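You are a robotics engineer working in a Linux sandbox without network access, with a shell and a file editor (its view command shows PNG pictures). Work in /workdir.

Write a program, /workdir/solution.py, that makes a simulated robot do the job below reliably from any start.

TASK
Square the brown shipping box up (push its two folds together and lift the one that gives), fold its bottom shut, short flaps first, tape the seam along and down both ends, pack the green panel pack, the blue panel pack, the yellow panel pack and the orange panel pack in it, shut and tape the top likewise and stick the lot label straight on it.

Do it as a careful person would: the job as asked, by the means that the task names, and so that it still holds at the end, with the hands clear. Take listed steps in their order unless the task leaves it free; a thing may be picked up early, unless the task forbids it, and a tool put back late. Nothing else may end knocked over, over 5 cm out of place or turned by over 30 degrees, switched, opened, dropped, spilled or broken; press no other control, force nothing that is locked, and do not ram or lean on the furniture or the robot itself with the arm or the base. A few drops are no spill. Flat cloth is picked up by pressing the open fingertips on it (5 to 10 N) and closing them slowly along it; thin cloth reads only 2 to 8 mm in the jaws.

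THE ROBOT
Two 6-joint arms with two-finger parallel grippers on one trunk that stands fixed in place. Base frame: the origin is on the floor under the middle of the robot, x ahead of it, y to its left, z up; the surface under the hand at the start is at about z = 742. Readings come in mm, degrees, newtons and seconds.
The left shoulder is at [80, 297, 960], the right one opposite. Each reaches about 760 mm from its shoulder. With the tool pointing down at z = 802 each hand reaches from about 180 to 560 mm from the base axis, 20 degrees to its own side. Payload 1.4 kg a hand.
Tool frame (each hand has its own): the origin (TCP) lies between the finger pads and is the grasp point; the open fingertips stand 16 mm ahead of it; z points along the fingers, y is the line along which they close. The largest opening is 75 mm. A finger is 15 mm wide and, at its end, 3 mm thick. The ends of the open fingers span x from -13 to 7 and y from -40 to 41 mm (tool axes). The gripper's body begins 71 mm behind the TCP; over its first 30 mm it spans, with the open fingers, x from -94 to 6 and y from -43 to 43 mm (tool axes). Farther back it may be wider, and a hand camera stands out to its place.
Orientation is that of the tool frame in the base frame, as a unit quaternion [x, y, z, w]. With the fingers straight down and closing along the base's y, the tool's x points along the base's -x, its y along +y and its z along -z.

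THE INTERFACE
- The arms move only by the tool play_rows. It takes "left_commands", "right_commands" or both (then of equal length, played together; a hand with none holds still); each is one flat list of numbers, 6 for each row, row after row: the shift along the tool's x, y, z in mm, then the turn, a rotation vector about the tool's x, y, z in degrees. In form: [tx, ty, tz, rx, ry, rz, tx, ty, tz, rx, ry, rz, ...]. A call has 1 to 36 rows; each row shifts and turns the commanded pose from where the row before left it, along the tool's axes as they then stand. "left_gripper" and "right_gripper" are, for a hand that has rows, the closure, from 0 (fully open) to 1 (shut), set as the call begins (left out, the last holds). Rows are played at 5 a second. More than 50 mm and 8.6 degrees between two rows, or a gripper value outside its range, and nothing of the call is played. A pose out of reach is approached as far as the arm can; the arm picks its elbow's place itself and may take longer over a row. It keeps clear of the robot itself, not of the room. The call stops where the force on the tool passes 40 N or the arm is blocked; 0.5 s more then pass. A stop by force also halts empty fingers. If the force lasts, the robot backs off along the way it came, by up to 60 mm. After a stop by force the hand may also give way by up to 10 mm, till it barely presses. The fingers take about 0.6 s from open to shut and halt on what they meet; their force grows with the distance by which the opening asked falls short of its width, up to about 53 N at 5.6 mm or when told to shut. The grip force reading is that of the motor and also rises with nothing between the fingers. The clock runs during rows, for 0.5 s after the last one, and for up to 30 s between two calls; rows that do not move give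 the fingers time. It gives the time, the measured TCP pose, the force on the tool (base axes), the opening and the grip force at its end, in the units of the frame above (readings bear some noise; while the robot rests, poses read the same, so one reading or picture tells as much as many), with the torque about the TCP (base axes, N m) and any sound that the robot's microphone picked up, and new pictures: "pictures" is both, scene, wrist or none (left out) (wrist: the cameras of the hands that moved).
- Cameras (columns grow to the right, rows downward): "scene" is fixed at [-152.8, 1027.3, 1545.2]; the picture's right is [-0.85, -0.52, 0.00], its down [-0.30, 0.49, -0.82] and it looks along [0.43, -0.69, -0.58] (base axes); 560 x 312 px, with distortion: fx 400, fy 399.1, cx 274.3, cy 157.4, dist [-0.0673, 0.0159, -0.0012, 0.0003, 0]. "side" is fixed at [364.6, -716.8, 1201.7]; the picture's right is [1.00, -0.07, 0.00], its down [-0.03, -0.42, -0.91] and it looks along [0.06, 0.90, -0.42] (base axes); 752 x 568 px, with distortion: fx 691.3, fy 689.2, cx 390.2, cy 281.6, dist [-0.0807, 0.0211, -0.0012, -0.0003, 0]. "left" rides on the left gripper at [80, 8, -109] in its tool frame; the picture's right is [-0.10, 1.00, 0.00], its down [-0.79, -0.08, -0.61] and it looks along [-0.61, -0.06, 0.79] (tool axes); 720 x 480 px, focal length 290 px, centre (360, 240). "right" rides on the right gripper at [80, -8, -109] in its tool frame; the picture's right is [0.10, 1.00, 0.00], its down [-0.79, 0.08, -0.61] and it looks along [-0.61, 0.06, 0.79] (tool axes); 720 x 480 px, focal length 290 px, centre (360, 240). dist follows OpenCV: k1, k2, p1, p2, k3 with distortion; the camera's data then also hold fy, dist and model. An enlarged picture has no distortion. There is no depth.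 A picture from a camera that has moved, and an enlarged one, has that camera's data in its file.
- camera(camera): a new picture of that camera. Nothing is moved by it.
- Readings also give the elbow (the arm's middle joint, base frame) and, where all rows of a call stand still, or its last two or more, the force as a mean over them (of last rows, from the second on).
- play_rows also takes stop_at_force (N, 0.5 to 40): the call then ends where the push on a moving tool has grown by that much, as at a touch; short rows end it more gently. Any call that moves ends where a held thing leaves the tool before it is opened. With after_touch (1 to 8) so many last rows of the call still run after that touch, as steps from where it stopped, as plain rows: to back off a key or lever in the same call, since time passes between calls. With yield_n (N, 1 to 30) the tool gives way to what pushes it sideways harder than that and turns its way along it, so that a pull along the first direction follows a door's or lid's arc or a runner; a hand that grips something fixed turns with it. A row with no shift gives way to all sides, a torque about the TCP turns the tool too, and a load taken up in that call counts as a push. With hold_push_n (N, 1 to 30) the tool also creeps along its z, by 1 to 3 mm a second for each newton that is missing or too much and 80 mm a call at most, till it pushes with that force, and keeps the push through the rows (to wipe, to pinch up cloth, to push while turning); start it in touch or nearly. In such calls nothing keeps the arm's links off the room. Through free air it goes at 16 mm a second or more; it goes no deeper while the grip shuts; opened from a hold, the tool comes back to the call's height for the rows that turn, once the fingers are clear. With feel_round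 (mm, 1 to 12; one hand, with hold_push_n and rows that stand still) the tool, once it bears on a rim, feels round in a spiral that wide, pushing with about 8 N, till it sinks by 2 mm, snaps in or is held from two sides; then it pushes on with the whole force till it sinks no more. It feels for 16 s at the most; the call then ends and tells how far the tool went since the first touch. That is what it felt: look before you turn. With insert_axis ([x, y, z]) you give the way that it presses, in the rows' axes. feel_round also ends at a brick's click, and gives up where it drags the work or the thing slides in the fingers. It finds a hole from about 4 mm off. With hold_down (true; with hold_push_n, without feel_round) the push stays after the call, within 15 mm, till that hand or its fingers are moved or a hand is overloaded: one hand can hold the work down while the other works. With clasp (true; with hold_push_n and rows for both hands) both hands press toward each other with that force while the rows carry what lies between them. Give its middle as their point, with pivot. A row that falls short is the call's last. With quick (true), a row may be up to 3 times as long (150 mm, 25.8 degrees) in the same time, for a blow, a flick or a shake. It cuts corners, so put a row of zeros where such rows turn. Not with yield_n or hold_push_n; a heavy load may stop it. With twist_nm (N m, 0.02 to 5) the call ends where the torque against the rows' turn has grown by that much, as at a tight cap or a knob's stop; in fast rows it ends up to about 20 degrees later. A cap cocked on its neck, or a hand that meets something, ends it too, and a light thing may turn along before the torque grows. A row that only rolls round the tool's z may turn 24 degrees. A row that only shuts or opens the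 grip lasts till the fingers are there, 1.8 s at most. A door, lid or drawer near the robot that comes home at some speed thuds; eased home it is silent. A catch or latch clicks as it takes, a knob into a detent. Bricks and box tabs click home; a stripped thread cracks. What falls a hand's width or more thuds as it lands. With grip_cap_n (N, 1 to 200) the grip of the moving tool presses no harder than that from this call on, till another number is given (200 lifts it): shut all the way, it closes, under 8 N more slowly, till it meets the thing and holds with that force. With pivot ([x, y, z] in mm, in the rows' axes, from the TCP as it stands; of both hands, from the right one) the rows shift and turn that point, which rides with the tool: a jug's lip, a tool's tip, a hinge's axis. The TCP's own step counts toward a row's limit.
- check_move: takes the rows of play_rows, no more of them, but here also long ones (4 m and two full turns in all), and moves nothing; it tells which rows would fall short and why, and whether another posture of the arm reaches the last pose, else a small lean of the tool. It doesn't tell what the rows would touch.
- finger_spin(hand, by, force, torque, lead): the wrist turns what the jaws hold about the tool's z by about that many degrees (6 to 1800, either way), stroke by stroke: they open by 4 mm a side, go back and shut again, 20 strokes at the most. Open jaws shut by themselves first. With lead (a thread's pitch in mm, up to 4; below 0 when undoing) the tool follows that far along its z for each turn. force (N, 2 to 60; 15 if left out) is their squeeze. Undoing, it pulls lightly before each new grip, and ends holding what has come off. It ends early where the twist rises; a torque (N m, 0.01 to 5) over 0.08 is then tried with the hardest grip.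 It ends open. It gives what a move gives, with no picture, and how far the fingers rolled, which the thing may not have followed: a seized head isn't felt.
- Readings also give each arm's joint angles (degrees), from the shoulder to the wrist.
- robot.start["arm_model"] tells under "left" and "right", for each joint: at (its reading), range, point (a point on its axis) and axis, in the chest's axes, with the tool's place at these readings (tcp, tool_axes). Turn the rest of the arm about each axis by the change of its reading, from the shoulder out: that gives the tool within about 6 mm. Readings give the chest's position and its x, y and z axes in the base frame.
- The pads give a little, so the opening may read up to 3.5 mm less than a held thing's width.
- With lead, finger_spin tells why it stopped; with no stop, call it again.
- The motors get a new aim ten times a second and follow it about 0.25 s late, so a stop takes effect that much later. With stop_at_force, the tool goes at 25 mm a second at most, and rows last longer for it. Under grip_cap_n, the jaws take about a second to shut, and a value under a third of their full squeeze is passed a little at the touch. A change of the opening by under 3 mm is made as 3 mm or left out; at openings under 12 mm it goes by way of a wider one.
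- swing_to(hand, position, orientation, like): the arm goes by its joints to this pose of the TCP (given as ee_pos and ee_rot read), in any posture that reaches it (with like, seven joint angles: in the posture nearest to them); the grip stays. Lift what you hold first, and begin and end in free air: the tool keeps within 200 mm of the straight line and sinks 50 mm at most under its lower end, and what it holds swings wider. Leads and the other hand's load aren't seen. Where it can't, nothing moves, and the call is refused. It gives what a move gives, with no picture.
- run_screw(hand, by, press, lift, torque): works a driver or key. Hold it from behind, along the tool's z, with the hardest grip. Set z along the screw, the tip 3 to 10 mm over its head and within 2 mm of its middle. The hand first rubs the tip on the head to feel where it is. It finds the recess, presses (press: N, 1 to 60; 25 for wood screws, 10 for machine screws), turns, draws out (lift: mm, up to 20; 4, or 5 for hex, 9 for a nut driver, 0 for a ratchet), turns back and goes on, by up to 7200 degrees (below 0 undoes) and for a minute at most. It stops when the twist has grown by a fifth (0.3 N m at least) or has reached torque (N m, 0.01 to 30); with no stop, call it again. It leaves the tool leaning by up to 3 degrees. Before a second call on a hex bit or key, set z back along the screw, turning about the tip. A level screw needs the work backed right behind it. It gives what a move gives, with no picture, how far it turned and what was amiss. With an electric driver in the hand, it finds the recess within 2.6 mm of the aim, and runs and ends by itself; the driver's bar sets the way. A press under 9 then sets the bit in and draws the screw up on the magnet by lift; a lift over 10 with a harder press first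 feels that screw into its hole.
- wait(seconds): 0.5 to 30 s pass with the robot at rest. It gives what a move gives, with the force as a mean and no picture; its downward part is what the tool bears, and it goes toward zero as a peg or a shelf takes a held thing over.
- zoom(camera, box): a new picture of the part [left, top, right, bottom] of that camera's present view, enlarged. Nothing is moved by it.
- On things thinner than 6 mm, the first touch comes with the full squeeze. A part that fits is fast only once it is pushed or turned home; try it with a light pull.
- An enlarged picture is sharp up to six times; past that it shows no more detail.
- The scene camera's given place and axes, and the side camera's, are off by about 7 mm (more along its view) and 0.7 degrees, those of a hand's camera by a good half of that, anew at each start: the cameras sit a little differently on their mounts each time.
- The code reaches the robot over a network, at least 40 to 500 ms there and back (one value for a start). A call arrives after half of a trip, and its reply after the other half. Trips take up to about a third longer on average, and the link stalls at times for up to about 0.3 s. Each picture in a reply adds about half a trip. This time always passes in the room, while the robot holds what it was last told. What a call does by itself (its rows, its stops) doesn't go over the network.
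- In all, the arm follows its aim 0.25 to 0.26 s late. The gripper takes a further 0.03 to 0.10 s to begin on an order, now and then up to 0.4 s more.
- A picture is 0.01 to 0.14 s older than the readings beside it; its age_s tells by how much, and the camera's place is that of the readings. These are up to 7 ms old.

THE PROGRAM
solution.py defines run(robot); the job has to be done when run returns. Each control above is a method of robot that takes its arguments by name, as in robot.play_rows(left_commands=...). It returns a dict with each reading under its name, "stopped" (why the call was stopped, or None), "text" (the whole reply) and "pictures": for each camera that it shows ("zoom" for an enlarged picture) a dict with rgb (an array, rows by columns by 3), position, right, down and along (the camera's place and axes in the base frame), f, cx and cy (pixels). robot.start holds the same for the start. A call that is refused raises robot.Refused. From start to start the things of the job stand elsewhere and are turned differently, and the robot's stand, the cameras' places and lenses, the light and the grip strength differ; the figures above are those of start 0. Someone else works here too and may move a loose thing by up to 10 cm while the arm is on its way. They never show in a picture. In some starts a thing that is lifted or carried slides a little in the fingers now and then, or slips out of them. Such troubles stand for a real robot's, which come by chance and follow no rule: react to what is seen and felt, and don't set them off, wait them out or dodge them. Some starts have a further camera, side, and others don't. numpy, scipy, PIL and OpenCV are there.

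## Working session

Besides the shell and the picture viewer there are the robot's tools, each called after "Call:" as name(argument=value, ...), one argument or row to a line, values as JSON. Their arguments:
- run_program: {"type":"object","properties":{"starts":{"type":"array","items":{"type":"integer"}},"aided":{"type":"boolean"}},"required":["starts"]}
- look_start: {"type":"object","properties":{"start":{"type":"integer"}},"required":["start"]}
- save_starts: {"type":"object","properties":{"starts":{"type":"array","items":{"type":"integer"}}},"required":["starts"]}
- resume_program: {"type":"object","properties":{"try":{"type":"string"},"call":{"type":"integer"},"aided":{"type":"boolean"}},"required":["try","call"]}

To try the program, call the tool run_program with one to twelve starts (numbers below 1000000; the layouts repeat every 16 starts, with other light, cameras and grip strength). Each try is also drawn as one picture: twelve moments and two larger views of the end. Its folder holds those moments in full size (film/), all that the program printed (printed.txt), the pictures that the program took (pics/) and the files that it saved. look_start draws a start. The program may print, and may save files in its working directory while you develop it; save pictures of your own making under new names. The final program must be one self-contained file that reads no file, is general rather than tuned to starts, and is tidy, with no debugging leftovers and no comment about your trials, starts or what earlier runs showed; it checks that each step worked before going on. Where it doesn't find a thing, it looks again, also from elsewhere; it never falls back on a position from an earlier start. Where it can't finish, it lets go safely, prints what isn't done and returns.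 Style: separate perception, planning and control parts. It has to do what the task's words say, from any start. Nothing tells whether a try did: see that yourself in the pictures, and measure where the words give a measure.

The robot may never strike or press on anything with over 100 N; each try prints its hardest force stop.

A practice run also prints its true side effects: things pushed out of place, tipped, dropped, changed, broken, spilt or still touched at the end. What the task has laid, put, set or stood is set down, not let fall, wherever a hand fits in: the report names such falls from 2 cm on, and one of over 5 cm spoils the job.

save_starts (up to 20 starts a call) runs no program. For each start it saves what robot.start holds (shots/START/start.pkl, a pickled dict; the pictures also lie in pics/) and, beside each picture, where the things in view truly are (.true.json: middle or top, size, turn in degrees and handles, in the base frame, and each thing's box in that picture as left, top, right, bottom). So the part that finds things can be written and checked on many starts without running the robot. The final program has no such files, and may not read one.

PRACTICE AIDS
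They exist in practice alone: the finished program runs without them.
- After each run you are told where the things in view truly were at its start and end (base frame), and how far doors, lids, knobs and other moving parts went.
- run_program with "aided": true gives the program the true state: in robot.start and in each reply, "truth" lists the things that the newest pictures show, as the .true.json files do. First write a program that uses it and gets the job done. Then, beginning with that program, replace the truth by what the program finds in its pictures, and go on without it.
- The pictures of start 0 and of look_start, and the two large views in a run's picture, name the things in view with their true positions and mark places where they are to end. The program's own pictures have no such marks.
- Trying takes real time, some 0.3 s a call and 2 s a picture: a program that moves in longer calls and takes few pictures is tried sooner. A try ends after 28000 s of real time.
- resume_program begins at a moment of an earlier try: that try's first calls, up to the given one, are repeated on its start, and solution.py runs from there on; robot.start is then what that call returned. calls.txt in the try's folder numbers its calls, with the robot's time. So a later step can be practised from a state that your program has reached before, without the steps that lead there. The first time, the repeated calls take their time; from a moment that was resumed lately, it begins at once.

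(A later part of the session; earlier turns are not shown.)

Call:
run_program(
  starts=[247,243,227,259,260,263,249,250,251,252,253,254],
  aided=true,
)

```text
start 247: the program ran to its end; ended at 1374 s after 716 calls; force stops 0; side effects: none; picture: runs/127_start247/film.png
truly, at the start (base frame, mm): brown shipping box middle [363.0, -91.0, 744.0], turned -82.0 degrees; green panel pack middle [317.0, 171.0, 760.0], turned 103.0 degrees; brown shipping box inside top [319.0, -96.0, 820.0], turned -82.0 degrees; blue panel pack middle [550.0, 85.0, 760.0], turned -9.0 degrees; yellow panel pack middle [388.0, -400.0, 761.0], turned 53.0 degrees; orange panel pack middle [596.0, -414.0, 761.0], turned -40.0 degrees; lot label middle [493.0, 214.0, 815.0], turned -74.0 degrees; brown shipping box back wall middle [383.0, -239.0, 753.0], turned to 178.0 degrees (shut 90.0, open 0.0); brown shipping box back bottom flap middle [294.0, -251.0, 753.0], turned to 0.0 degrees (shut 90.0, open 0.0); brown shipping box back top flap middle [471.0, -228.0, 753.0], turned to 0.0 degrees (shut 90.0, open 0.0); brown shipping box front bottom flap middle [275.0, -102.0, 744.0], turned to 0.0 degrees (shut 90.0, open 0.0); brown shipping box left bottom flap middle [274.0, -67.0, 750.0], turned to 0.0 degrees (shut 90.0, open 0.0); brown shipping box left wall middle [358.0, -56.0, 750.0], turned to 2.0 degrees (shut 90.0, open 0.0); brown shipping box front top flap middle [451.0, -79.0, 744.0], turned to 0.0 degrees (shut 90.0, open 0.0); brown shipping box left top flap middle [443.0, -45.0, 750.0], turned to 0.0 degrees (shut 90.0, open 0.0); label feeder middle [529.0, 224.0, 777.0], turned -74.0 degrees
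truly, at the end (base frame, mm): brown shipping box middle [460.0, 71.0, 794.0], turned -51.0 degrees; green panel pack middle [425.0, 43.0, 769.0], turned -52.0 degrees; brown shipping box inside top [401.0, 23.0, 750.0], turned -51.0 degrees; blue panel pack middle [378.0, 6.0, 768.0], turned -52.0 degrees; yellow panel pack middle [418.0, 56.0, 809.0], turned -50.0 degrees; orange panel pack middle [368.0, 14.0, 808.0], turned 129.0 degrees; lot label middle [433.0, 47.0, 847.0], turned -141.0 degrees; brown shipping box left wall middle [332.0, 107.0, 794.0], turned to 87.4 degrees (shut 90.0, open 0.0); brown shipping box left top flap middle [357.0, 78.0, 841.0], turned to 89.9 degrees (shut 90.0, open 0.0); red tape gun middle [429.0, -578.0, 769.0], turned -22.0 degrees; label feeder middle [529.0, 224.0, 777.0], turned -74.0 degrees; brown shipping box front top flap middle [430.0, 47.0, 845.0], turned to 90.1 degrees (shut 90.0, open 0.0); brown shipping box back wall middle [345.0, -31.0, 794.0], turned to 92.6 degrees (shut 90.0, open 0.0); brown shipping box left bottom flap middle [357.0, 78.0, 747.0], turned to 89.7 degrees (shut 90.0, open 0.0); brown shipping box back top flap middle [375.0, -7.0, 845.0], turned to 90.2 degrees (shut 90.0, open 0.0); brown shipping box right wall middle [473.0, -67.0, 794.0], turned to 87.4 degrees (shut 90.0, open 0.0)
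truly, parts that move: brown shipping box back wall turns from 90 (shut) to 0 (open) degrees: 178 at the start, 45 to 178 on the way, 92.6 at the end; brown shipping box back bottom flap turns from 90 (shut) to 0 (open) degrees: 0 at the start, 0 to 90.2 on the way, 90 at the end; brown shipping box back top flap turns from 90 (shut) to 0 (open) degrees: 0 at the start, -0.7 to 90.4 on the way, 90.2 at the end; brown shipping box front bottom flap turns from 90 (shut) to 0 (open) degrees: 0 at the start, 0 to 90.4 on the way, 90 at the end; brown shipping box left bottom flap turns from 90 (shut) to 0 (open) degrees: 0 at the start, 0 to 170.2 on the way, 89.7 at the end; brown shipping box left wall turns from 90 (shut) to 0 (open) degrees: 2 at the start, 2 to 135 on the way, 87.4 at the end; brown shipping box front top flap turns from 90 (shut) to 0 (open) degrees: 0 at the start, 0 to 90.1 on the way, 90.1 at the end; brown shipping box left top flap turns from 90 (shut) to 0 (open) degrees: 0 at the start, 0 to 98.4 on the way, 89.9 at the end
[621] Trying again: a move was stopped in row 8 (right hand): the held thing left the tool.
[716] reached step 16 t 1374.1

start 243: the program ran to its end; ended at 1514 s after 602 calls; force stops 0; side effects: none; picture: runs/127_start243/film.png
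truly, at the start (base frame, mm): brown shipping box middle [343.0, -61.0, 744.0], turned -76.0 degrees; green panel pack middle [283.0, 133.0, 760.0], turned -1.0 degrees; brown shipping box inside top [299.0, -72.0, 820.0], turned -76.0 degrees; blue panel pack middle [208.0, 236.0, 760.0], turned -90.0 degrees; yellow panel pack middle [233.0, -403.0, 761.0], turned -106.0 degrees; orange panel pack middle [482.0, -419.0, 760.0], turned -102.0 degrees; lot label middle [395.0, 248.0, 815.0], turned -85.0 degrees; brown shipping box back bottom flap middle [293.0, -228.0, 753.0], turned to 0.0 degrees (shut 90.0, open 0.0); brown shipping box right bottom flap middle [305.0, -261.0, 746.0], turned to -0.0 degrees (shut 90.0, open 0.0); brown shipping box back wall middle [379.0, -207.0, 753.0], turned to 178.0 degrees (shut 90.0, open 0.0); brown shipping box right wall middle [388.0, -241.0, 746.0], turned to 2.0 degrees (shut 90.0, open 0.0); brown shipping box back top flap middle [465.0, -185.0, 753.0], turned to 0.0 degrees (shut 90.0, open 0.0); brown shipping box right top flap middle [470.0, -220.0, 746.0], turned to -0.0 degrees (shut 90.0, open 0.0); brown shipping box left wall middle [334.0, -27.0, 750.0], turned to 2.0 degrees (shut 90.0, open 0.0); brown shipping box left bottom flap middle [252.0, -48.0, 750.0], turned to 0.0 degrees (shut 90.0, open 0.0); brown shipping box front bottom flap middle [256.0, -83.0, 744.0], turned to 0.0 degrees (shut 90.0, open 0.0)
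truly, at the end (base frame, mm): brown shipping box middle [454.0, -2.0, 794.0], turned -51.0 degrees; green panel pack middle [416.0, -29.0, 768.0], turned -51.0 degrees; brown shipping box inside top [395.0, -51.0, 750.0], turned -51.0 degrees; blue panel pack middle [369.0, -67.0, 768.0], turned 130.0 degrees; yellow panel pack middle [412.0, -23.0, 808.0], turned -51.0 degrees; orange panel pack middle [363.0, -66.0, 808.0], turned 130.0 degrees; lot label middle [429.0, -28.0, 847.0], turned -141.0 degrees; label feeder middle [435.0, 253.0, 777.0], turned -83.0 degrees; red tape gun middle [300.0, -574.0, 769.0], turned 2.0 degrees; brown shipping box back top flap middle [369.0, -81.0, 845.0], turned to 90.2 degrees (shut 90.0, open 0.0); brown shipping box back wall middle [340.0, -105.0, 794.0], turned to 92.6 degrees (shut 90.0, open 0.0); brown shipping box right top flap middle [443.0, -111.0, 839.0], turned to 93.7 degrees (shut 90.0, open 0.0); brown shipping box right wall middle [468.0, -140.0, 794.0], turned to 87.4 degrees (shut 90.0, open 0.0); brown shipping box left wall middle [326.0, 33.0, 794.0], turned to 87.4 degrees (shut 90.0, open 0.0); brown shipping box left top flap middle [352.0, 4.0, 841.0], turned to 89.9 degrees (shut 90.0, open 0.0); brown shipping box back bottom flap middle [369.0, -81.0, 744.0], turned to 90.0 degrees (shut 90.0, open 0.0)
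truly, parts that move: brown shipping box back bottom flap turns from 90 (shut) to 0 (open) degrees: 0 at the start, -0.4 to 90.4 on the way, 90 at the end; brown shipping box right bottom flap turns from 90 (shut) to 0 (open) degrees: -0 at the start, -0 to 169.1 on the way, 89.8 at the end; brown shipping box back wall turns from 90 (shut) to 0 (open) degrees: 178 at the start, 45 to 178 on the way, 92.6 at the end; brown shipping box right wall turns from 90 (shut) to 0 (open) degrees: 2 at the start, 2 to 135 on the way, 87.4 at the end; brown shipping box back top flap turns from 90 (shut) to 0 (open) degrees: 0 at the start, -0.7 to 90.4 on the way, 90.2 at the end; brown shipping box right top flap turns from 90 (shut) to 0 (open) degrees: -0 at the start, -0 to 169.3 on the way, 93.7 at the end; brown shipping box left wall turns from 90 (shut) to 0 (open) degrees: 2 at the start, 2 to 135 on the way, 87.4 at the end; brown shipping box left bottom flap turns from 90 (shut) to 0 (open) degrees: 0 at the start, -0.3 to 169.6 on the way, 89.7 at the end
[316] Trying again: a move was out of reach.
[325] Trying again: a move was out of reach.
[602] reached step 16 t 1513.3

start 227: the program ran to its end; ended at 1281 s after 661 calls; force stops 0; side effects: none; picture: runs/127_start227/film.png
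truly, at the start (base frame, mm): brown shipping box middle [343.0, -61.0, 744.0], turned -76.0 degrees; green panel pack middle [283.0, 133.0, 760.0], turned -1.0 degrees; brown shipping box inside top [299.0, -72.0, 820.0], turned -76.0 degrees; blue panel pack middle [208.0, 236.0, 760.0], turned -90.0 degrees; yellow panel pack middle [233.0, -403.0, 761.0], turned -106.0 degrees; orange panel pack middle [482.0, -419.0, 760.0], turned -102.0 degrees; lot label middle [395.0, 248.0, 815.0], turned -85.0 degrees; brown shipping box back bottom flap middle [293.0, -228.0, 753.0], turned to 0.0 degrees (shut 90.0, open 0.0); brown shipping box back wall middle [379.0, -207.0, 753.0], turned to 178.0 degrees (shut 90.0, open 0.0); brown shipping box left wall middle [334.0, -27.0, 750.0], turned to 2.0 degrees (shut 90.0, open 0.0); brown shipping box left bottom flap middle [252.0, -48.0, 750.0], turned to 0.0 degrees (shut 90.0, open 0.0); brown shipping box left top flap middle [416.0, -7.0, 750.0], turned to 0.0 degrees (shut 90.0, open 0.0); brown shipping box front bottom flap middle [256.0, -83.0, 744.0], turned to 0.0 degrees (shut 90.0, open 0.0); brown shipping box back top flap middle [465.0, -185.0, 753.0], turned to 0.0 degrees (shut 90.0, open 0.0); brown shipping box front top flap middle [429.0, -40.0, 744.0], turned to 0.0 degrees (shut 90.0, open 0.0); label feeder middle [433.0, 251.0, 777.0], turned -85.0 degrees
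truly, at the end (base frame, mm): brown shipping box middle [451.0, 4.0, 794.0], turned -49.0 degrees; green panel pack middle [413.0, -23.0, 768.0], turned -49.0 degrees; brown shipping box inside top [393.0, -47.0, 750.0], turned -49.0 degrees; blue panel pack middle [367.0, -63.0, 768.0], turned -50.0 degrees; yellow panel pack middle [407.0, -16.0, 808.0], turned 132.0 degrees; orange panel pack middle [362.0, -57.0, 808.0], turned 131.0 degrees; lot label middle [425.0, -23.0, 847.0], turned -139.0 degrees; label feeder middle [435.0, 253.0, 777.0], turned -83.0 degrees; red tape gun middle [297.0, -564.0, 769.0], turned 1.0 degrees; brown shipping box back top flap middle [369.0, -77.0, 845.0], turned to 90.2 degrees (shut 90.0, open 0.0); brown shipping box back wall middle [340.0, -102.0, 794.0], turned to 92.6 degrees (shut 90.0, open 0.0); brown shipping box left wall middle [321.0, 35.0, 794.0], turned to 87.4 degrees (shut 90.0, open 0.0); brown shipping box left top flap middle [348.0, 7.0, 841.0], turned to 89.9 degrees (shut 90.0, open 0.0); brown shipping box back bottom flap middle [369.0, -77.0, 744.0], turned to 90.0 degrees (shut 90.0, open 0.0); brown shipping box front top flap middle [422.0, -21.0, 845.0], turned to 90.1 degrees (shut 90.0, open 0.0)
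truly, parts that move: brown shipping box back bottom flap turns from 90 (shut) to 0 (open) degrees: 0 at the start, 0 to 90.1 on the way, 90 at the end; brown shipping box back wall turns from 90 (shut) to 0 (open) degrees: 178 at the start, 45 to 178 on the way, 92.6 at the end; brown shipping box left wall turns from 90 (shut) to 0 (open) degrees: 2 at the start, 2 to 135 on the way, 87.4 at the end; brown shipping box left bottom flap turns from 90 (shut) to 0 (open) degrees: 0 at the start, -0.2 to 169.9 on the way, 89.7 at the end; brown shipping box left top flap turns from 90 (shut) to 0 (open) degrees: 0 at the start, -3.2 to 98.3 on the way, 89.9 at the end; brown shipping box front bottom flap turns from 90 (shut) to 0 (open) degrees: 0 at the start, 0 to 90.4 on the way, 90 at the end; brown shipping box back top flap turns from 90 (shut) to 0 (open) degrees: 0 at the start, -1.1 to 90.4 on the way, 90.2 at the end; brown shipping box front top flap turns from 90 (shut) to 0 (open) degrees: 0 at the start, 0 to 90.1 on the way, 90.1 at the end
[337] Trying again: a move was out of reach.
[399] Trying again: there is no room or reach to grip the yellow panel pack.
[661] reached step 16 t 1281.3

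start 259: the program ran to its end; ended at 1171 s after 615 calls; force stops 0; side effects: none; picture: runs/127_start259/film.png
truly, at the start (base frame, mm): brown shipping box middle [343.0, -61.0, 744.0], turned -76.0 degrees; green panel pack middle [283.0, 133.0, 760.0], turned -1.0 degrees; brown shipping box inside top [299.0, -72.0, 820.0], turned -76.0 degrees; blue panel pack middle [208.0, 236.0, 760.0], turned -90.0 degrees; yellow panel pack middle [233.0, -403.0, 761.0], turned -106.0 degrees; orange panel pack middle [482.0, -419.0, 760.0], turned -102.0 degrees; lot label middle [395.0, 248.0, 815.0], turned -85.0 degrees; brown shipping box back wall middle [379.0, -207.0, 753.0], turned to 178.0 degrees (shut 90.0, open 0.0); brown shipping box back bottom flap middle [293.0, -228.0, 753.0], turned to 0.0 degrees (shut 90.0, open 0.0); brown shipping box left wall middle [334.0, -27.0, 750.0], turned to 2.0 degrees (shut 90.0, open 0.0); brown shipping box left bottom flap middle [252.0, -48.0, 750.0], turned to 0.0 degrees (shut 90.0, open 0.0); brown shipping box back top flap middle [465.0, -185.0, 753.0], turned to 0.0 degrees (shut 90.0, open 0.0); brown shipping box front bottom flap middle [256.0, -83.0, 744.0], turned to 0.0 degrees (shut 90.0, open 0.0); brown shipping box left top flap middle [416.0, -7.0, 750.0], turned to 0.0 degrees (shut 90.0, open 0.0); brown shipping box front top flap middle [429.0, -40.0, 744.0], turned to 0.0 degrees (shut 90.0, open 0.0); label feeder middle [433.0, 251.0, 777.0], turned -85.0 degrees
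truly, at the end (base frame, mm): brown shipping box middle [449.0, 2.0, 794.0], turned -48.0 degrees; green panel pack middle [411.0, -27.0, 768.0], turned -48.0 degrees; brown shipping box inside top [392.0, -49.0, 750.0], turned -48.0 degrees; blue panel pack middle [365.0, -67.0, 768.0], turned 132.0 degrees; yellow panel pack middle [408.0, -19.0, 808.0], turned -47.0 degrees; orange panel pack middle [361.0, -62.0, 808.0], turned 132.0 degrees; lot label middle [370.0, -73.0, 847.0], turned -138.0 degrees; label feeder middle [435.0, 252.0, 777.0], turned -84.0 degrees; red tape gun middle [301.0, -571.0, 769.0], turned 1.0 degrees; brown shipping box back top flap middle [368.0, -80.0, 845.0], turned to 90.2 degrees (shut 90.0, open 0.0); brown shipping box back wall middle [339.0, -105.0, 794.0], turned to 92.6 degrees (shut 90.0, open 0.0); brown shipping box right top flap middle [442.0, -107.0, 840.0], turned to 91.9 degrees (shut 90.0, open 0.0); brown shipping box left wall middle [319.0, 31.0, 794.0], turned to 87.4 degrees (shut 90.0, open 0.0); brown shipping box left top flap middle [346.0, 4.0, 841.0], turned to 89.9 degrees (shut 90.0, open 0.0); brown shipping box back bottom flap middle [368.0, -80.0, 744.0], turned to 90.0 degrees (shut 90.0, open 0.0); brown shipping box front top flap middle [421.0, -23.0, 845.0], turned to 89.8 degrees (shut 90.0, open 0.0)
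truly, parts that move: brown shipping box back wall turns from 90 (shut) to 0 (open) degrees: 178 at the start, 45 to 178 on the way, 92.6 at the end; brown shipping box back bottom flap turns from 90 (shut) to 0 (open) degrees: 0 at the start, 0 to 90.3 on the way, 90 at the end; brown shipping box left wall turns from 90 (shut) to 0 (open) degrees: 2 at the start, 2 to 135 on the way, 87.4 at the end; brown shipping box left bottom flap turns from 90 (shut) to 0 (open) degrees: 0 at the start, -0.3 to 170.4 on the way, 89.7 at the end; brown shipping box back top flap turns from 90 (shut) to 0 (open) degrees: 0 at the start, -1.2 to 90.4 on the way, 90.2 at the end; brown shipping box front bottom flap turns from 90 (shut) to 0 (open) degrees: 0 at the start, 0 to 90.4 on the way, 90 at the end; brown shipping box left top flap turns from 90 (shut) to 0 (open) degrees: 0 at the start, -2.6 to 98.3 on the way, 89.9 at the end; brown shipping box front top flap turns from 90 (shut) to 0 (open) degrees: 0 at the start, 0 to 89.8 on the way, 89.8 at the end
[615] reached step 16 t 1171.4

start 260: the program ran to its end; ended at 1489 s after 669 calls; force stops 0; side effects: none; picture: runs/127_start260/film.png
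truly, at the start (base frame, mm): brown shipping box middle [442.0, -61.0, 744.0], turned -100.0 degrees; green panel pack middle [276.0, 236.0, 760.0], turned 158.0 degrees; brown shipping box inside top [398.0, -53.0, 820.0], turned -100.0 degrees; blue panel pack middle [307.0, 132.0, 761.0], turned 107.0 degrees; yellow panel pack middle [411.0, -356.0, 761.0], turned -177.0 degrees; orange panel pack middle [556.0, -378.0, 761.0], turned -34.0 degrees; lot label middle [433.0, 298.0, 815.0], turned -97.0 degrees; brown shipping box left bottom flap middle [365.0, -12.0, 750.0], turned to 0.0 degrees (shut 90.0, open 0.0); brown shipping box back bottom flap middle [328.0, -193.0, 753.0], turned to 0.0 degrees (shut 90.0, open 0.0); brown shipping box front bottom flap middle [354.0, -46.0, 744.0], turned to 0.0 degrees (shut 90.0, open 0.0); brown shipping box right bottom flap middle [326.0, -228.0, 746.0], turned to -0.0 degrees (shut 90.0, open 0.0); brown shipping box left wall middle [448.0, -27.0, 750.0], turned to 2.0 degrees (shut 90.0, open 0.0); brown shipping box back wall middle [416.0, -209.0, 753.0], turned to 178.0 degrees (shut 90.0, open 0.0); label feeder middle [471.0, 294.0, 777.0], turned -97.0 degrees; brown shipping box left top flap middle [532.0, -42.0, 750.0], turned to 0.0 degrees (shut 90.0, open 0.0); brown shipping box back top flap middle [503.0, -224.0, 753.0], turned to 0.0 degrees (shut 90.0, open 0.0)
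truly, at the end (base frame, mm): brown shipping box middle [435.0, 2.0, 794.0], turned -49.0 degrees; green panel pack middle [398.0, -26.0, 767.0], turned 132.0 degrees; brown shipping box inside top [377.0, -48.0, 750.0], turned -49.0 degrees; blue panel pack middle [353.0, -69.0, 767.0], turned 132.0 degrees; yellow panel pack middle [393.0, -19.0, 808.0], turned -49.0 degrees; orange panel pack middle [344.0, -60.0, 808.0], turned 132.0 degrees; lot label middle [409.0, -25.0, 848.0], turned -139.0 degrees; label feeder middle [471.0, 294.0, 777.0], turned -97.0 degrees; brown shipping box back top flap middle [352.0, -78.0, 845.0], turned to 90.2 degrees (shut 90.0, open 0.0); brown shipping box back wall middle [323.0, -103.0, 794.0], turned to 92.6 degrees (shut 90.0, open 0.0); brown shipping box right wall middle [452.0, -135.0, 794.0], turned to 87.4 degrees (shut 90.0, open 0.0); brown shipping box left wall middle [306.0, 34.0, 794.0], turned to 87.4 degrees (shut 90.0, open 0.0); brown shipping box left top flap middle [332.0, 6.0, 841.0], turned to 89.9 degrees (shut 90.0, open 0.0); brown shipping box back bottom flap middle [352.0, -78.0, 744.0], turned to 90.0 degrees (shut 90.0, open 0.0); brown shipping box front top flap middle [406.0, -23.0, 846.0], turned to 89.2 degrees (shut 90.0, open 0.0); brown shipping box right bottom flap middle [426.0, -107.0, 747.0], turned to 89.7 degrees (shut 90.0, open 0.0)
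truly, parts that move: brown shipping box left bottom flap turns from 90 (shut) to 0 (open) degrees: 0 at the start, 0 to 169.7 on the way, 89.7 at the end; brown shipping box back bottom flap turns from 90 (shut) to 0 (open) degrees: 0 at the start, -1 to 90.3 on the way, 90 at the end; brown shipping box front bottom flap turns from 90 (shut) to 0 (open) degrees: 0 at the start, -1 to 90.6 on the way, 90 at the end; brown shipping box right bottom flap turns from 90 (shut) to 0 (open) degrees: -0 at the start, -0 to 169 on the way, 89.7 at the end; brown shipping box left wall turns from 90 (shut) to 0 (open) degrees: 2 at the start, 2 to 135 on the way, 87.4 at the end; brown shipping box back wall turns from 90 (shut) to 0 (open) degrees: 178 at the start, 45 to 178 on the way, 92.6 at the end; brown shipping box left top flap turns from 90 (shut) to 0 (open) degrees: 0 at the start, -0.3 to 98.3 on the way, 89.9 at the end; brown shipping box back top flap turns from 90 (shut) to 0 (open) degrees: 0 at the start, -1.5 to 90.4 on the way, 90.2 at the end
[297] Trying again: a move was stopped in row 5 (left hand): the held thing left the tool.
[669] reached step 16 t 1488.6

start 263: the program ran to its end; ended at 1307 s after 698 calls; force stops 0; side effects: none; picture: runs/127_start263/film.png
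truly, at the start (base frame, mm): brown shipping box middle [363.0, -91.0, 744.0], turned -82.0 degrees; green panel pack middle [317.0, 171.0, 760.0], turned 103.0 degrees; brown shipping box inside top [319.0, -96.0, 820.0], turned -82.0 degrees; blue panel pack middle [550.0, 85.0, 760.0], turned -9.0 degrees; yellow panel pack middle [388.0, -400.0, 761.0], turned 53.0 degrees; orange panel pack middle [596.0, -414.0, 761.0], turned -40.0 degrees; lot label middle [493.0, 214.0, 815.0], turned -74.0 degrees; brown shipping box back bottom flap middle [294.0, -251.0, 753.0], turned to 0.0 degrees (shut 90.0, open 0.0); brown shipping box back wall middle [383.0, -239.0, 753.0], turned to 178.0 degrees (shut 90.0, open 0.0); brown shipping box right bottom flap middle [303.0, -285.0, 746.0], turned to -0.0 degrees (shut 90.0, open 0.0); brown shipping box right wall middle [387.0, -274.0, 746.0], turned to 2.0 degrees (shut 90.0, open 0.0); brown shipping box back top flap middle [471.0, -228.0, 753.0], turned to 0.0 degrees (shut 90.0, open 0.0); brown shipping box front bottom flap middle [275.0, -102.0, 744.0], turned to 0.0 degrees (shut 90.0, open 0.0); brown shipping box right top flap middle [471.0, -263.0, 746.0], turned to -0.0 degrees (shut 90.0, open 0.0); brown shipping box left bottom flap middle [274.0, -67.0, 750.0], turned to 0.0 degrees (shut 90.0, open 0.0); brown shipping box left wall middle [358.0, -56.0, 750.0], turned to 2.0 degrees (shut 90.0, open 0.0)
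truly, at the end (base frame, mm): brown shipping box middle [450.0, 74.0, 794.0], turned -45.0 degrees; brown shipping box inside top [396.0, 20.0, 750.0], turned -45.0 degrees; blue panel pack middle [379.0, 0.0, 769.0], turned -45.0 degrees; yellow panel pack middle [408.0, 48.0, 809.0], turned -45.0 degrees; orange panel pack middle [365.0, 1.0, 809.0], turned 135.0 degrees; lot label middle [423.0, 42.0, 847.0], turned -135.0 degrees; brown shipping box left wall middle [319.0, 96.0, 794.0], turned to 87.4 degrees (shut 90.0, open 0.0); brown shipping box left top flap middle [347.0, 71.0, 841.0], turned to 89.9 degrees (shut 90.0, open 0.0); brown shipping box front top flap middle [424.0, 47.0, 845.0], turned to 90.1 degrees (shut 90.0, open 0.0); red tape gun middle [426.0, -578.0, 769.0], turned -22.0 degrees; brown shipping box back wall middle [347.0, -39.0, 794.0], turned to 92.6 degrees (shut 90.0, open 0.0); label feeder middle [529.0, 224.0, 777.0], turned -73.0 degrees; brown shipping box back top flap middle [374.0, -12.0, 845.0], turned to 90.2 degrees (shut 90.0, open 0.0); brown shipping box left bottom flap middle [347.0, 71.0, 747.0], turned to 89.7 degrees (shut 90.0, open 0.0); brown shipping box right top flap middle [450.0, -35.0, 840.0], turned to 91.5 degrees (shut 90.0, open 0.0); brown shipping box right wall middle [478.0, -61.0, 794.0], turned to 87.4 degrees (shut 90.0, open 0.0)
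truly, parts that move: brown shipping box back bottom flap turns from 90 (shut) to 0 (open) degrees: 0 at the start, -1.1 to 90.2 on the way, 90 at the end; brown shipping box back wall turns from 90 (shut) to 0 (open) degrees: 178 at the start, 45 to 178 on the way, 92.6 at the end; brown shipping box right bottom flap turns from 90 (shut) to 0 (open) degrees: -0 at the start, -0 to 170.3 on the way, 89.7 at the end; brown shipping box right wall turns from 90 (shut) to 0 (open) degrees: 2 at the start, 2 to 135 on the way, 87.4 at the end; brown shipping box back top flap turns from 90 (shut) to 0 (open) degrees: 0 at the start, -2.1 to 90.4 on the way, 90.2 at the end; brown shipping box front bottom flap turns from 90 (shut) to 0 (open) degrees: 0 at the start, -0.8 to 90.4 on the way, 90 at the end; brown shipping box right top flap turns from 90 (shut) to 0 (open) degrees: -0 at the start, -0.4 to 167.9 on the way, 91.5 at the end; brown shipping box left bottom flap turns from 90 (shut) to 0 (open) degrees: 0 at the start, 0 to 170 on the way, 89.7 at the end
[698] reached step 16 t 1307.3

start 249: the program ran to its end; ended at 1290 s after 680 calls; force stops 0; side effects: none; picture: runs/127_start249/film.png
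truly, at the start (base frame, mm): brown shipping box middle [378.0, 112.0, 744.0], turned -80.0 degrees; green panel pack middle [378.0, 298.0, 760.0], turned 1.0 degrees; brown shipping box inside top [334.0, 104.0, 820.0], turned -80.0 degrees; blue panel pack middle [230.0, 365.0, 760.0], turned -111.0 degrees; yellow panel pack middle [317.0, -218.0, 761.0], turned 102.0 degrees; orange panel pack middle [486.0, -202.0, 761.0], turned 139.0 degrees; lot label middle [366.0, 445.0, 815.0], turned -122.0 degrees; red tape gun middle [466.0, -357.0, 769.0], turned 1.0 degrees; label feeder middle [398.0, 425.0, 777.0], turned -122.0 degrees; brown shipping box left bottom flap middle [288.0, 131.0, 750.0], turned to 0.0 degrees (shut 90.0, open 0.0); brown shipping box left wall middle [371.0, 147.0, 750.0], turned to 2.0 degrees (shut 90.0, open 0.0); brown shipping box front bottom flap middle [290.0, 96.0, 744.0], turned to 0.0 degrees (shut 90.0, open 0.0); brown shipping box left top flap middle [455.0, 162.0, 750.0], turned to 0.0 degrees (shut 90.0, open 0.0); brown shipping box front top flap middle [465.0, 128.0, 744.0], turned to 0.0 degrees (shut 90.0, open 0.0); brown shipping box right bottom flap middle [328.0, -85.0, 746.0], turned to -0.0 degrees (shut 90.0, open 0.0); brown shipping box back bottom flap middle [318.0, -51.0, 753.0], turned to 0.0 degrees (shut 90.0, open 0.0)
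truly, at the end (base frame, mm): brown shipping box middle [467.0, 47.0, 794.0], turned -48.0 degrees; green panel pack middle [431.0, 19.0, 767.0], turned -48.0 degrees; brown shipping box inside top [410.0, -4.0, 750.0], turned -48.0 degrees; blue panel pack middle [387.0, -23.0, 769.0], turned 131.0 degrees; yellow panel pack middle [428.0, 27.0, 808.0], turned -47.0 degrees; orange panel pack middle [379.0, -14.0, 809.0], turned -48.0 degrees; lot label middle [440.0, 16.0, 847.0], turned -139.0 degrees; label feeder middle [398.0, 425.0, 777.0], turned -122.0 degrees; red tape gun middle [469.0, -358.0, 769.0], turned 1.0 degrees; brown shipping box left wall middle [338.0, 77.0, 794.0], turned to 87.4 degrees (shut 90.0, open 0.0); brown shipping box left top flap middle [364.0, 49.0, 841.0], turned to 89.9 degrees (shut 90.0, open 0.0); brown shipping box back wall middle [357.0, -60.0, 794.0], turned to 92.6 degrees (shut 90.0, open 0.0); brown shipping box back top flap middle [386.0, -35.0, 845.0], turned to 90.2 degrees (shut 90.0, open 0.0); brown shipping box front top flap middle [439.0, 21.0, 845.0], turned to 90.1 degrees (shut 90.0, open 0.0); brown shipping box left bottom flap middle [364.0, 49.0, 747.0], turned to 89.7 degrees (shut 90.0, open 0.0); brown shipping box back bottom flap middle [386.0, -35.0, 744.0], turned to 90.0 degrees (shut 90.0, open 0.0)
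truly, parts that move: brown shipping box left bottom flap turns from 90 (shut) to 0 (open) degrees: 0 at the start, 0 to 169.8 on the way, 89.7 at the end; brown shipping box left wall turns from 90 (shut) to 0 (open) degrees: 2 at the start, 2 to 135 on the way, 87.4 at the end; brown shipping box front bottom flap turns from 90 (shut) to 0 (open) degrees: 0 at the start, 0 to 90.4 on the way, 90 at the end; brown shipping box left top flap turns from 90 (shut) to 0 (open) degrees: 0 at the start, -0.7 to 97.9 on the way, 89.9 at the end; brown shipping box front top flap turns from 90 (shut) to 0 (open) degrees: 0 at the start, -1.4 to 90.1 on the way, 90.1 at the end; brown shipping box right bottom flap turns from 90 (shut) to 0 (open) degrees: -0 at the start, -0 to 170 on the way, 89.7 at the end; brown shipping box back bottom flap turns from 90 (shut) to 0 (open) degrees: 0 at the start, 0 to 90.4 on the way, 90 at the end; brown shipping box right wall turns from 90 (shut) to 0 (open) degrees: 2 at the start, 2 to 135 on the way, 87.4 at the end
[78] Trying again: a move was stopped in row 7 (right hand): the held thing left the tool.
[680] reached step 16 t 1289.8

start 250: the program ran to its end; ended at 1347 s after 663 calls; force stops 0; side effects: none; picture: runs/127_start250/film.png
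truly, at the start (base frame, mm): brown shipping box middle [486.0, 90.0, 744.0], turned -81.0 degrees; green panel pack middle [336.0, 258.0, 761.0], turned 88.0 degrees; brown shipping box inside top [442.0, 83.0, 820.0], turned -81.0 degrees; blue panel pack middle [649.0, 292.0, 760.0], turned 0.0 degrees; yellow panel pack middle [384.0, -229.0, 761.0], turned -80.0 degrees; orange panel pack middle [565.0, -235.0, 760.0], turned 22.0 degrees; lot label middle [537.0, 397.0, 815.0], turned -48.0 degrees; brown shipping box back bottom flap middle [421.0, -71.0, 753.0], turned to 0.0 degrees (shut 90.0, open 0.0); brown shipping box right bottom flap middle [430.0, -106.0, 746.0], turned to -0.0 degrees (shut 90.0, open 0.0); brown shipping box front bottom flap middle [398.0, 77.0, 744.0], turned to 0.0 degrees (shut 90.0, open 0.0); brown shipping box back wall middle [509.0, -58.0, 753.0], turned to 178.0 degrees (shut 90.0, open 0.0); brown shipping box right wall middle [514.0, -93.0, 746.0], turned to 2.0 degrees (shut 90.0, open 0.0); brown shipping box left bottom flap middle [396.0, 112.0, 750.0], turned to 0.0 degrees (shut 90.0, open 0.0); brown shipping box left wall middle [480.0, 125.0, 750.0], turned to 2.0 degrees (shut 90.0, open 0.0); brown shipping box back top flap middle [596.0, -44.0, 753.0], turned to 0.0 degrees (shut 90.0, open 0.0); brown shipping box left top flap middle [564.0, 138.0, 750.0], turned to 0.0 degrees (shut 90.0, open 0.0)
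truly, at the end (base frame, mm): brown shipping box middle [481.0, 45.0, 794.0], turned -50.0 degrees; green panel pack middle [444.0, 18.0, 768.0], turned 129.0 degrees; brown shipping box inside top [423.0, -4.0, 750.0], turned -50.0 degrees; blue panel pack middle [398.0, -23.0, 768.0], turned -51.0 degrees; yellow panel pack middle [440.0, 29.0, 808.0], turned -49.0 degrees; orange panel pack middle [393.0, -16.0, 808.0], turned 130.0 degrees; lot label middle [452.0, 15.0, 847.0], turned -140.0 degrees; brown shipping box left wall middle [352.0, 78.0, 794.0], turned to 87.4 degrees (shut 90.0, open 0.0); brown shipping box left top flap middle [378.0, 50.0, 841.0], turned to 89.9 degrees (shut 90.0, open 0.0); brown shipping box back wall middle [368.0, -59.0, 794.0], turned to 92.6 degrees (shut 90.0, open 0.0); red tape gun middle [521.0, -370.0, 769.0], turned 11.0 degrees; brown shipping box back top flap middle [398.0, -34.0, 845.0], turned to 90.2 degrees (shut 90.0, open 0.0); label feeder middle [565.0, 422.0, 777.0], turned -48.0 degrees; brown shipping box right top flap middle [471.0, -64.0, 839.0], turned to 92.6 degrees (shut 90.0, open 0.0); brown shipping box left bottom flap middle [378.0, 50.0, 747.0], turned to 89.7 degrees (shut 90.0, open 0.0); brown shipping box front top flap middle [452.0, 21.0, 845.0], turned to 90.0 degrees (shut 90.0, open 0.0)
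truly, parts that move: brown shipping box back bottom flap turns from 90 (shut) to 0 (open) degrees: 0 at the start, 0 to 90.3 on the way, 90 at the end; brown shipping box right bottom flap turns from 90 (shut) to 0 (open) degrees: -0 at the start, -0 to 170 on the way, 89.7 at the end; brown shipping box front bottom flap turns from 90 (shut) to 0 (open) degrees: 0 at the start, 0 to 90.4 on the way, 90 at the end; brown shipping box back wall turns from 90 (shut) to 0 (open) degrees: 178 at the start, 45 to 178 on the way, 92.6 at the end; brown shipping box right wall turns from 90 (shut) to 0 (open) degrees: 2 at the start, 2 to 135 on the way, 87.4 at the end; brown shipping box left bottom flap turns from 90 (shut) to 0 (open) degrees: 0 at the start, 0 to 169.7 on the way, 89.7 at the end; brown shipping box left wall turns from 90 (shut) to 0 (open) degrees: 2 at the start, 2 to 135 on the way, 87.4 at the end; brown shipping box back top flap turns from 90 (shut) to 0 (open) degrees: 0 at the start, -0.8 to 90.4 on the way, 90.2 at the end
[663] reached step 16 t 1347.0

start 251: the program ran to its end; ended at 1481 s after 656 calls; force stops 0; side effects: none; picture: runs/127_start251/film.png
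truly, at the start (base frame, mm): brown shipping box middle [466.0, 58.0, 744.0], turned -82.0 degrees; green panel pack middle [588.0, 227.0, 761.0], turned 160.0 degrees; brown shipping box inside top [421.0, 51.0, 820.0], turned -82.0 degrees; blue panel pack middle [382.0, 225.0, 761.0], turned -95.0 degrees; yellow panel pack middle [414.0, -270.0, 761.0], turned -153.0 degrees; orange panel pack middle [543.0, -287.0, 760.0], turned 8.0 degrees; lot label middle [452.0, 391.0, 815.0], turned -83.0 degrees; brown shipping box left bottom flap middle [377.0, 81.0, 750.0], turned to 0.0 degrees (shut 90.0, open 0.0); brown shipping box back bottom flap middle [399.0, -103.0, 753.0], turned to 0.0 degrees (shut 90.0, open 0.0); brown shipping box left wall middle [461.0, 93.0, 750.0], turned to 2.0 degrees (shut 90.0, open 0.0); brown shipping box front bottom flap middle [378.0, 45.0, 744.0], turned to 0.0 degrees (shut 90.0, open 0.0); brown shipping box back wall middle [487.0, -91.0, 753.0], turned to 178.0 degrees (shut 90.0, open 0.0); brown shipping box left top flap middle [545.0, 104.0, 750.0], turned to 0.0 degrees (shut 90.0, open 0.0); brown shipping box front top flap middle [553.0, 70.0, 744.0], turned to 0.0 degrees (shut 90.0, open 0.0); label feeder middle [490.0, 396.0, 777.0], turned -83.0 degrees; brown shipping box back top flap middle [575.0, -78.0, 753.0], turned to 0.0 degrees (shut 90.0, open 0.0)
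truly, at the end (base frame, mm): brown shipping box middle [449.0, 17.0, 794.0], turned -49.0 degrees; green panel pack middle [413.0, -11.0, 768.0], turned 131.0 degrees; brown shipping box inside top [391.0, -34.0, 750.0], turned -49.0 degrees; blue panel pack middle [370.0, -54.0, 769.0], turned -50.0 degrees; yellow panel pack middle [406.0, -3.0, 808.0], turned -48.0 degrees; orange panel pack middle [358.0, -44.0, 809.0], turned 131.0 degrees; lot label middle [421.0, -13.0, 848.0], turned -138.0 degrees; label feeder middle [490.0, 396.0, 777.0], turned -83.0 degrees; brown shipping box back wall middle [338.0, -90.0, 794.0], turned to 92.5 degrees (shut 90.0, open 0.0); brown shipping box back top flap middle [367.0, -64.0, 845.0], turned to 90.2 degrees (shut 90.0, open 0.0); brown shipping box right top flap middle [441.0, -93.0, 839.0], turned to 93.6 degrees (shut 90.0, open 0.0); brown shipping box left wall middle [320.0, 47.0, 794.0], turned to 87.4 degrees (shut 90.0, open 0.0); brown shipping box left top flap middle [346.0, 20.0, 841.0], turned to 89.9 degrees (shut 90.0, open 0.0); brown shipping box right wall middle [467.0, -120.0, 794.0], turned to 87.5 degrees (shut 90.0, open 0.0); brown shipping box back bottom flap middle [367.0, -64.0, 744.0], turned to 90.0 degrees (shut 90.0, open 0.0); brown shipping box front top flap middle [420.0, -9.0, 845.0], turned to 90.0 degrees (shut 90.0, open 0.0)
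truly, parts that move: brown shipping box left bottom flap turns from 90 (shut) to 0 (open) degrees: 0 at the start, 0 to 170.1 on the way, 89.7 at the end; brown shipping box back bottom flap turns from 90 (shut) to 0 (open) degrees: 0 at the start, 0 to 90.4 on the way, 90 at the end; brown shipping box left wall turns from 90 (shut) to 0 (open) degrees: 2 at the start, 2 to 135 on the way, 87.4 at the end; brown shipping box front bottom flap turns from 90 (shut) to 0 (open) degrees: 0 at the start, 0 to 90.4 on the way, 90 at the end; brown shipping box back wall turns from 90 (shut) to 0 (open) degrees: 178 at the start, 45 to 178 on the way, 92.5 at the end; brown shipping box left top flap turns from 90 (shut) to 0 (open) degrees: 0 at the start, -0.2 to 98.4 on the way, 89.9 at the end; brown shipping box front top flap turns from 90 (shut) to 0 (open) degrees: 0 at the start, -1.3 to 90 on the way, 90 at the end; brown shipping box back top flap turns from 90 (shut) to 0 (open) degrees: 0 at the start, -2.2 to 90.4 on the way, 90.2 at the end
[656] reached step 16 t 1481.2

start 252: the program ran to its end; ended at 1224 s after 649 calls; force stops 0; side effects: none; picture: runs/127_start252/film.png
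truly, at the start (base frame, mm): brown shipping box middle [527.0, 34.0, 744.0], turned -84.0 degrees; green panel pack middle [349.0, 292.0, 760.0], turned 102.0 degrees; brown shipping box inside top [483.0, 29.0, 820.0], turned -84.0 degrees; blue panel pack middle [572.0, 258.0, 760.0], turned 172.0 degrees; yellow panel pack middle [340.0, -277.0, 761.0], turned -80.0 degrees; orange panel pack middle [516.0, -301.0, 761.0], turned -119.0 degrees; lot label middle [495.0, 386.0, 815.0], turned -100.0 degrees; brown shipping box back bottom flap middle [454.0, -124.0, 753.0], turned to 0.0 degrees (shut 90.0, open 0.0); brown shipping box right bottom flap middle [462.0, -159.0, 746.0], turned to -0.0 degrees (shut 90.0, open 0.0); brown shipping box left bottom flap middle [439.0, 60.0, 750.0], turned to 0.0 degrees (shut 90.0, open 0.0); brown shipping box front bottom flap middle [439.0, 25.0, 744.0], turned to 0.0 degrees (shut 90.0, open 0.0); brown shipping box left wall middle [523.0, 69.0, 750.0], turned to 2.0 degrees (shut 90.0, open 0.0); brown shipping box back wall middle [543.0, -115.0, 753.0], turned to 178.0 degrees (shut 90.0, open 0.0); brown shipping box right wall middle [546.0, -150.0, 746.0], turned to 2.0 degrees (shut 90.0, open 0.0); label feeder middle [533.0, 380.0, 777.0], turned -100.0 degrees; brown shipping box left top flap middle [608.0, 78.0, 750.0], turned to 0.0 degrees (shut 90.0, open 0.0)
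truly, at the end (base frame, mm): brown shipping box middle [453.0, 33.0, 794.0], turned -49.0 degrees; green panel pack middle [421.0, 4.0, 769.0], turned 130.0 degrees; brown shipping box inside top [395.0, -17.0, 750.0], turned -49.0 degrees; blue panel pack middle [374.0, -36.0, 769.0], turned 130.0 degrees; yellow panel pack middle [412.0, 15.0, 809.0], turned 130.0 degrees; orange panel pack middle [362.0, -27.0, 809.0], turned 130.0 degrees; lot label middle [428.0, 3.0, 847.0], turned -140.0 degrees; brown shipping box back wall middle [341.0, -72.0, 794.0], turned to 92.6 degrees (shut 90.0, open 0.0); brown shipping box left wall middle [324.0, 65.0, 794.0], turned to 87.4 degrees (shut 90.0, open 0.0); brown shipping box back top flap middle [370.0, -47.0, 845.0], turned to 90.2 degrees (shut 90.0, open 0.0); label feeder middle [532.0, 380.0, 777.0], turned -100.0 degrees; brown shipping box left top flap middle [350.0, 37.0, 841.0], turned to 89.9 degrees (shut 90.0, open 0.0); red tape gun middle [505.0, -435.0, 769.0], turned 4.0 degrees; brown shipping box right top flap middle [444.0, -77.0, 840.0], turned to 92.1 degrees (shut 90.0, open 0.0); brown shipping box right wall middle [470.0, -105.0, 794.0], turned to 87.4 degrees (shut 90.0, open 0.0); brown shipping box front top flap middle [424.0, 8.0, 845.0], turned to 90.1 degrees (shut 90.0, open 0.0)
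truly, parts that move: brown shipping box back bottom flap turns from 90 (shut) to 0 (open) degrees: 0 at the start, 0 to 90.2 on the way, 90 at the end; brown shipping box right bottom flap turns from 90 (shut) to 0 (open) degrees: -0 at the start, -0 to 169.6 on the way, 89.7 at the end; brown shipping box left bottom flap turns from 90 (shut) to 0 (open) degrees: 0 at the start, 0 to 170 on the way, 89.7 at the end; brown shipping box front bottom flap turns from 90 (shut) to 0 (open) degrees: 0 at the start, 0 to 90.4 on the way, 90 at the end; brown shipping box left wall turns from 90 (shut) to 0 (open) degrees: 2 at the start, 2 to 135 on the way, 87.4 at the end; brown shipping box back wall turns from 90 (shut) to 0 (open) degrees: 178 at the start, 45 to 178 on the way, 92.6 at the end; brown shipping box right wall turns from 90 (shut) to 0 (open) degrees: 2 at the start, 2 to 135 on the way, 87.4 at the end; brown shipping box left top flap turns from 90 (shut) to 0 (open) degrees: 0 at the start, 0 to 98.4 on the way, 89.9 at the end
[649] reached step 16 t 1224.3

start 253: the program ran to its end; ended at 1117 s after 602 calls; force stops 0; side effects: none; picture: runs/127_start253/film.png
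truly, at the start (base frame, mm): brown shipping box middle [308.0, 2.0, 744.0], turned -82.0 degrees; green panel pack middle [425.0, 203.0, 760.0], turned -175.0 degrees; brown shipping box inside top [264.0, -4.0, 820.0], turned -82.0 degrees; blue panel pack middle [295.0, 290.0, 760.0], turned -140.0 degrees; yellow panel pack middle [317.0, -313.0, 761.0], turned -169.0 degrees; orange panel pack middle [472.0, -334.0, 760.0], turned -2.0 degrees; lot label middle [400.0, 327.0, 815.0], turned -69.0 degrees; brown shipping box back wall middle [329.0, -146.0, 753.0], turned to 178.0 degrees (shut 90.0, open 0.0); brown shipping box right wall middle [334.0, -181.0, 746.0], turned to 2.0 degrees (shut 90.0, open 0.0); brown shipping box back top flap middle [417.0, -134.0, 753.0], turned to 0.0 degrees (shut 90.0, open 0.0); brown shipping box back bottom flap middle [241.0, -159.0, 753.0], turned to 0.0 degrees (shut 90.0, open 0.0); brown shipping box right bottom flap middle [250.0, -193.0, 746.0], turned to -0.0 degrees (shut 90.0, open 0.0); brown shipping box front top flap middle [396.0, 15.0, 744.0], turned to 0.0 degrees (shut 90.0, open 0.0); brown shipping box left wall middle [303.0, 37.0, 750.0], turned to 2.0 degrees (shut 90.0, open 0.0); brown shipping box front bottom flap middle [220.0, -10.0, 744.0], turned to 0.0 degrees (shut 90.0, open 0.0); brown shipping box left top flap middle [387.0, 49.0, 750.0], turned to 0.0 degrees (shut 90.0, open 0.0)
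truly, at the end (base frame, mm): brown shipping box middle [451.0, 37.0, 794.0], turned -49.0 degrees; green panel pack middle [415.0, 10.0, 767.0], turned 132.0 degrees; brown shipping box inside top [393.0, -13.0, 750.0], turned -49.0 degrees; blue panel pack middle [370.0, -32.0, 768.0], turned -49.0 degrees; yellow panel pack middle [407.0, 21.0, 808.0], turned -49.0 degrees; orange panel pack middle [360.0, -23.0, 808.0], turned 131.0 degrees; lot label middle [367.0, -40.0, 847.0], turned -139.0 degrees; label feeder middle [436.0, 340.0, 777.0], turned -69.0 degrees; red tape gun middle [395.0, -494.0, 769.0], turned -20.0 degrees; brown shipping box left wall middle [322.0, 69.0, 794.0], turned to 87.4 degrees (shut 90.0, open 0.0); brown shipping box left top flap middle [348.0, 41.0, 841.0], turned to 90.0 degrees (shut 90.0, open 0.0); brown shipping box back wall middle [340.0, -69.0, 794.0], turned to 92.6 degrees (shut 90.0, open 0.0); brown shipping box back top flap middle [368.0, -43.0, 845.0], turned to 90.3 degrees (shut 90.0, open 0.0); brown shipping box right top flap middle [443.0, -72.0, 840.0], turned to 92.2 degrees (shut 90.0, open 0.0); brown shipping box right wall middle [469.0, -100.0, 794.0], turned to 87.4 degrees (shut 90.0, open 0.0); brown shipping box front top flap middle [422.0, 12.0, 845.0], turned to 89.8 degrees (shut 90.0, open 0.0)
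truly, parts that move: brown shipping box back wall turns from 90 (shut) to 0 (open) degrees: 178 at the start, 45 to 178 on the way, 92.6 at the end; brown shipping box right wall turns from 90 (shut) to 0 (open) degrees: 2 at the start, 2 to 135 on the way, 87.4 at the end; brown shipping box back top flap turns from 90 (shut) to 0 (open) degrees: 0 at the start, -0.5 to 90.4 on the way, 90.3 at the end; brown shipping box back bottom flap turns from 90 (shut) to 0 (open) degrees: 0 at the start, -1.2 to 90.3 on the way, 90 at the end; brown shipping box right bottom flap turns from 90 (shut) to 0 (open) degrees: -0 at the start, -0 to 169.1 on the way, 89.7 at the end; brown shipping box front top flap turns from 90 (shut) to 0 (open) degrees: 0 at the start, -0.5 to 89.8 on the way, 89.8 at the end; brown shipping box left wall turns from 90 (shut) to 0 (open) degrees: 2 at the start, 2 to 135 on the way, 87.4 at the end; brown shipping box front bottom flap turns from 90 (shut) to 0 (open) degrees: 0 at the start, -1 to 90.4 on the way, 90 at the end
[602] reached step 16 t 1116.8

start 254: the program ran to its end; ended at 1391 s after 636 calls; force stops 0; side effects: none; picture: runs/127_start254/film.png
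truly, at the start (base frame, mm): brown shipping box middle [438.0, -23.0, 744.0], turned -88.0 degrees; green panel pack middle [441.0, 373.0, 760.0], turned -5.0 degrees; brown shipping box inside top [393.0, -24.0, 820.0], turned -88.0 degrees; blue panel pack middle [459.0, 195.0, 760.0], turned 31.0 degrees; yellow panel pack middle [414.0, -341.0, 760.0], turned -29.0 degrees; orange panel pack middle [530.0, -349.0, 760.0], turned -29.0 degrees; lot label middle [544.0, 323.0, 815.0], turned -84.0 degrees; brown shipping box front bottom flap middle [349.0, -25.0, 744.0], turned to 0.0 degrees (shut 90.0, open 0.0); brown shipping box back bottom flap middle [354.0, -175.0, 753.0], turned to 0.0 degrees (shut 90.0, open 0.0); brown shipping box left bottom flap middle [352.0, 10.0, 750.0], turned to 0.0 degrees (shut 90.0, open 0.0); brown shipping box right bottom flap middle [359.0, -210.0, 746.0], turned to -0.0 degrees (shut 90.0, open 0.0); brown shipping box back wall middle [443.0, -172.0, 753.0], turned to 178.0 degrees (shut 90.0, open 0.0); brown shipping box left wall middle [437.0, 12.0, 750.0], turned to 2.0 degrees (shut 90.0, open 0.0); brown shipping box right wall middle [444.0, -208.0, 746.0], turned to 2.0 degrees (shut 90.0, open 0.0); brown shipping box front top flap middle [527.0, -20.0, 744.0], turned to 0.0 degrees (shut 90.0, open 0.0); brown shipping box left top flap middle [522.0, 15.0, 750.0], turned to 0.0 degrees (shut 90.0, open 0.0)
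truly, at the end (base frame, mm): brown shipping box middle [446.0, 25.0, 794.0], turned -48.0 degrees; green panel pack middle [408.0, -5.0, 767.0], turned -48.0 degrees; brown shipping box inside top [388.0, -26.0, 750.0], turned -48.0 degrees; blue panel pack middle [364.0, -46.0, 768.0], turned -49.0 degrees; yellow panel pack middle [406.0, 3.0, 808.0], turned 132.0 degrees; orange panel pack middle [358.0, -39.0, 808.0], turned 132.0 degrees; lot label middle [417.0, -3.0, 847.0], turned -138.0 degrees; brown shipping box back wall middle [335.0, -82.0, 794.0], turned to 92.6 degrees (shut 90.0, open 0.0); brown shipping box back top flap middle [364.0, -57.0, 845.0], turned to 90.2 degrees (shut 90.0, open 0.0); brown shipping box left wall middle [316.0, 55.0, 794.0], turned to 87.4 degrees (shut 90.0, open 0.0); brown shipping box left top flap middle [342.0, 27.0, 841.0], turned to 89.9 degrees (shut 90.0, open 0.0); brown shipping box right top flap middle [438.0, -85.0, 839.0], turned to 93.1 degrees (shut 90.0, open 0.0); red tape gun middle [479.0, -507.0, 769.0], turned -17.0 degrees; brown shipping box right wall middle [465.0, -112.0, 794.0], turned to 87.4 degrees (shut 90.0, open 0.0); label feeder middle [582.0, 328.0, 777.0], turned -84.0 degrees; brown shipping box back bottom flap middle [364.0, -57.0, 744.0], turned to 90.0 degrees (shut 90.0, open 0.0)
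truly, parts that move: brown shipping box front bottom flap turns from 90 (shut) to 0 (open) degrees: 0 at the start, -1.5 to 90.4 on the way, 90 at the end; brown shipping box back bottom flap turns from 90 (shut) to 0 (open) degrees: 0 at the start, -1.5 to 90.4 on the way, 90 at the end; brown shipping box left bottom flap turns from 90 (shut) to 0 (open) degrees: 0 at the start, 0 to 170.3 on the way, 89.7 at the end; brown shipping box right bottom flap turns from 90 (shut) to 0 (open) degrees: -0 at the start, -0 to 169.4 on the way, 89.8 at the end; brown shipping box back wall turns from 90 (shut) to 0 (open) degrees: 178 at the start, 45 to 178 on the way, 92.6 at the end; brown shipping box left wall turns from 90 (shut) to 0 (open) degrees: 2 at the start, 2 to 135 on the way, 87.4 at the end; brown shipping box right wall turns from 90 (shut) to 0 (open) degrees: 2 at the start, 2 to 135 on the way, 87.4 at the end; brown shipping box front top flap turns from 90 (shut) to 0 (open) degrees: 0 at the start, -0.1 to 90 on the way, 90 at the end
[636] reached step 16 t 1391.0
```

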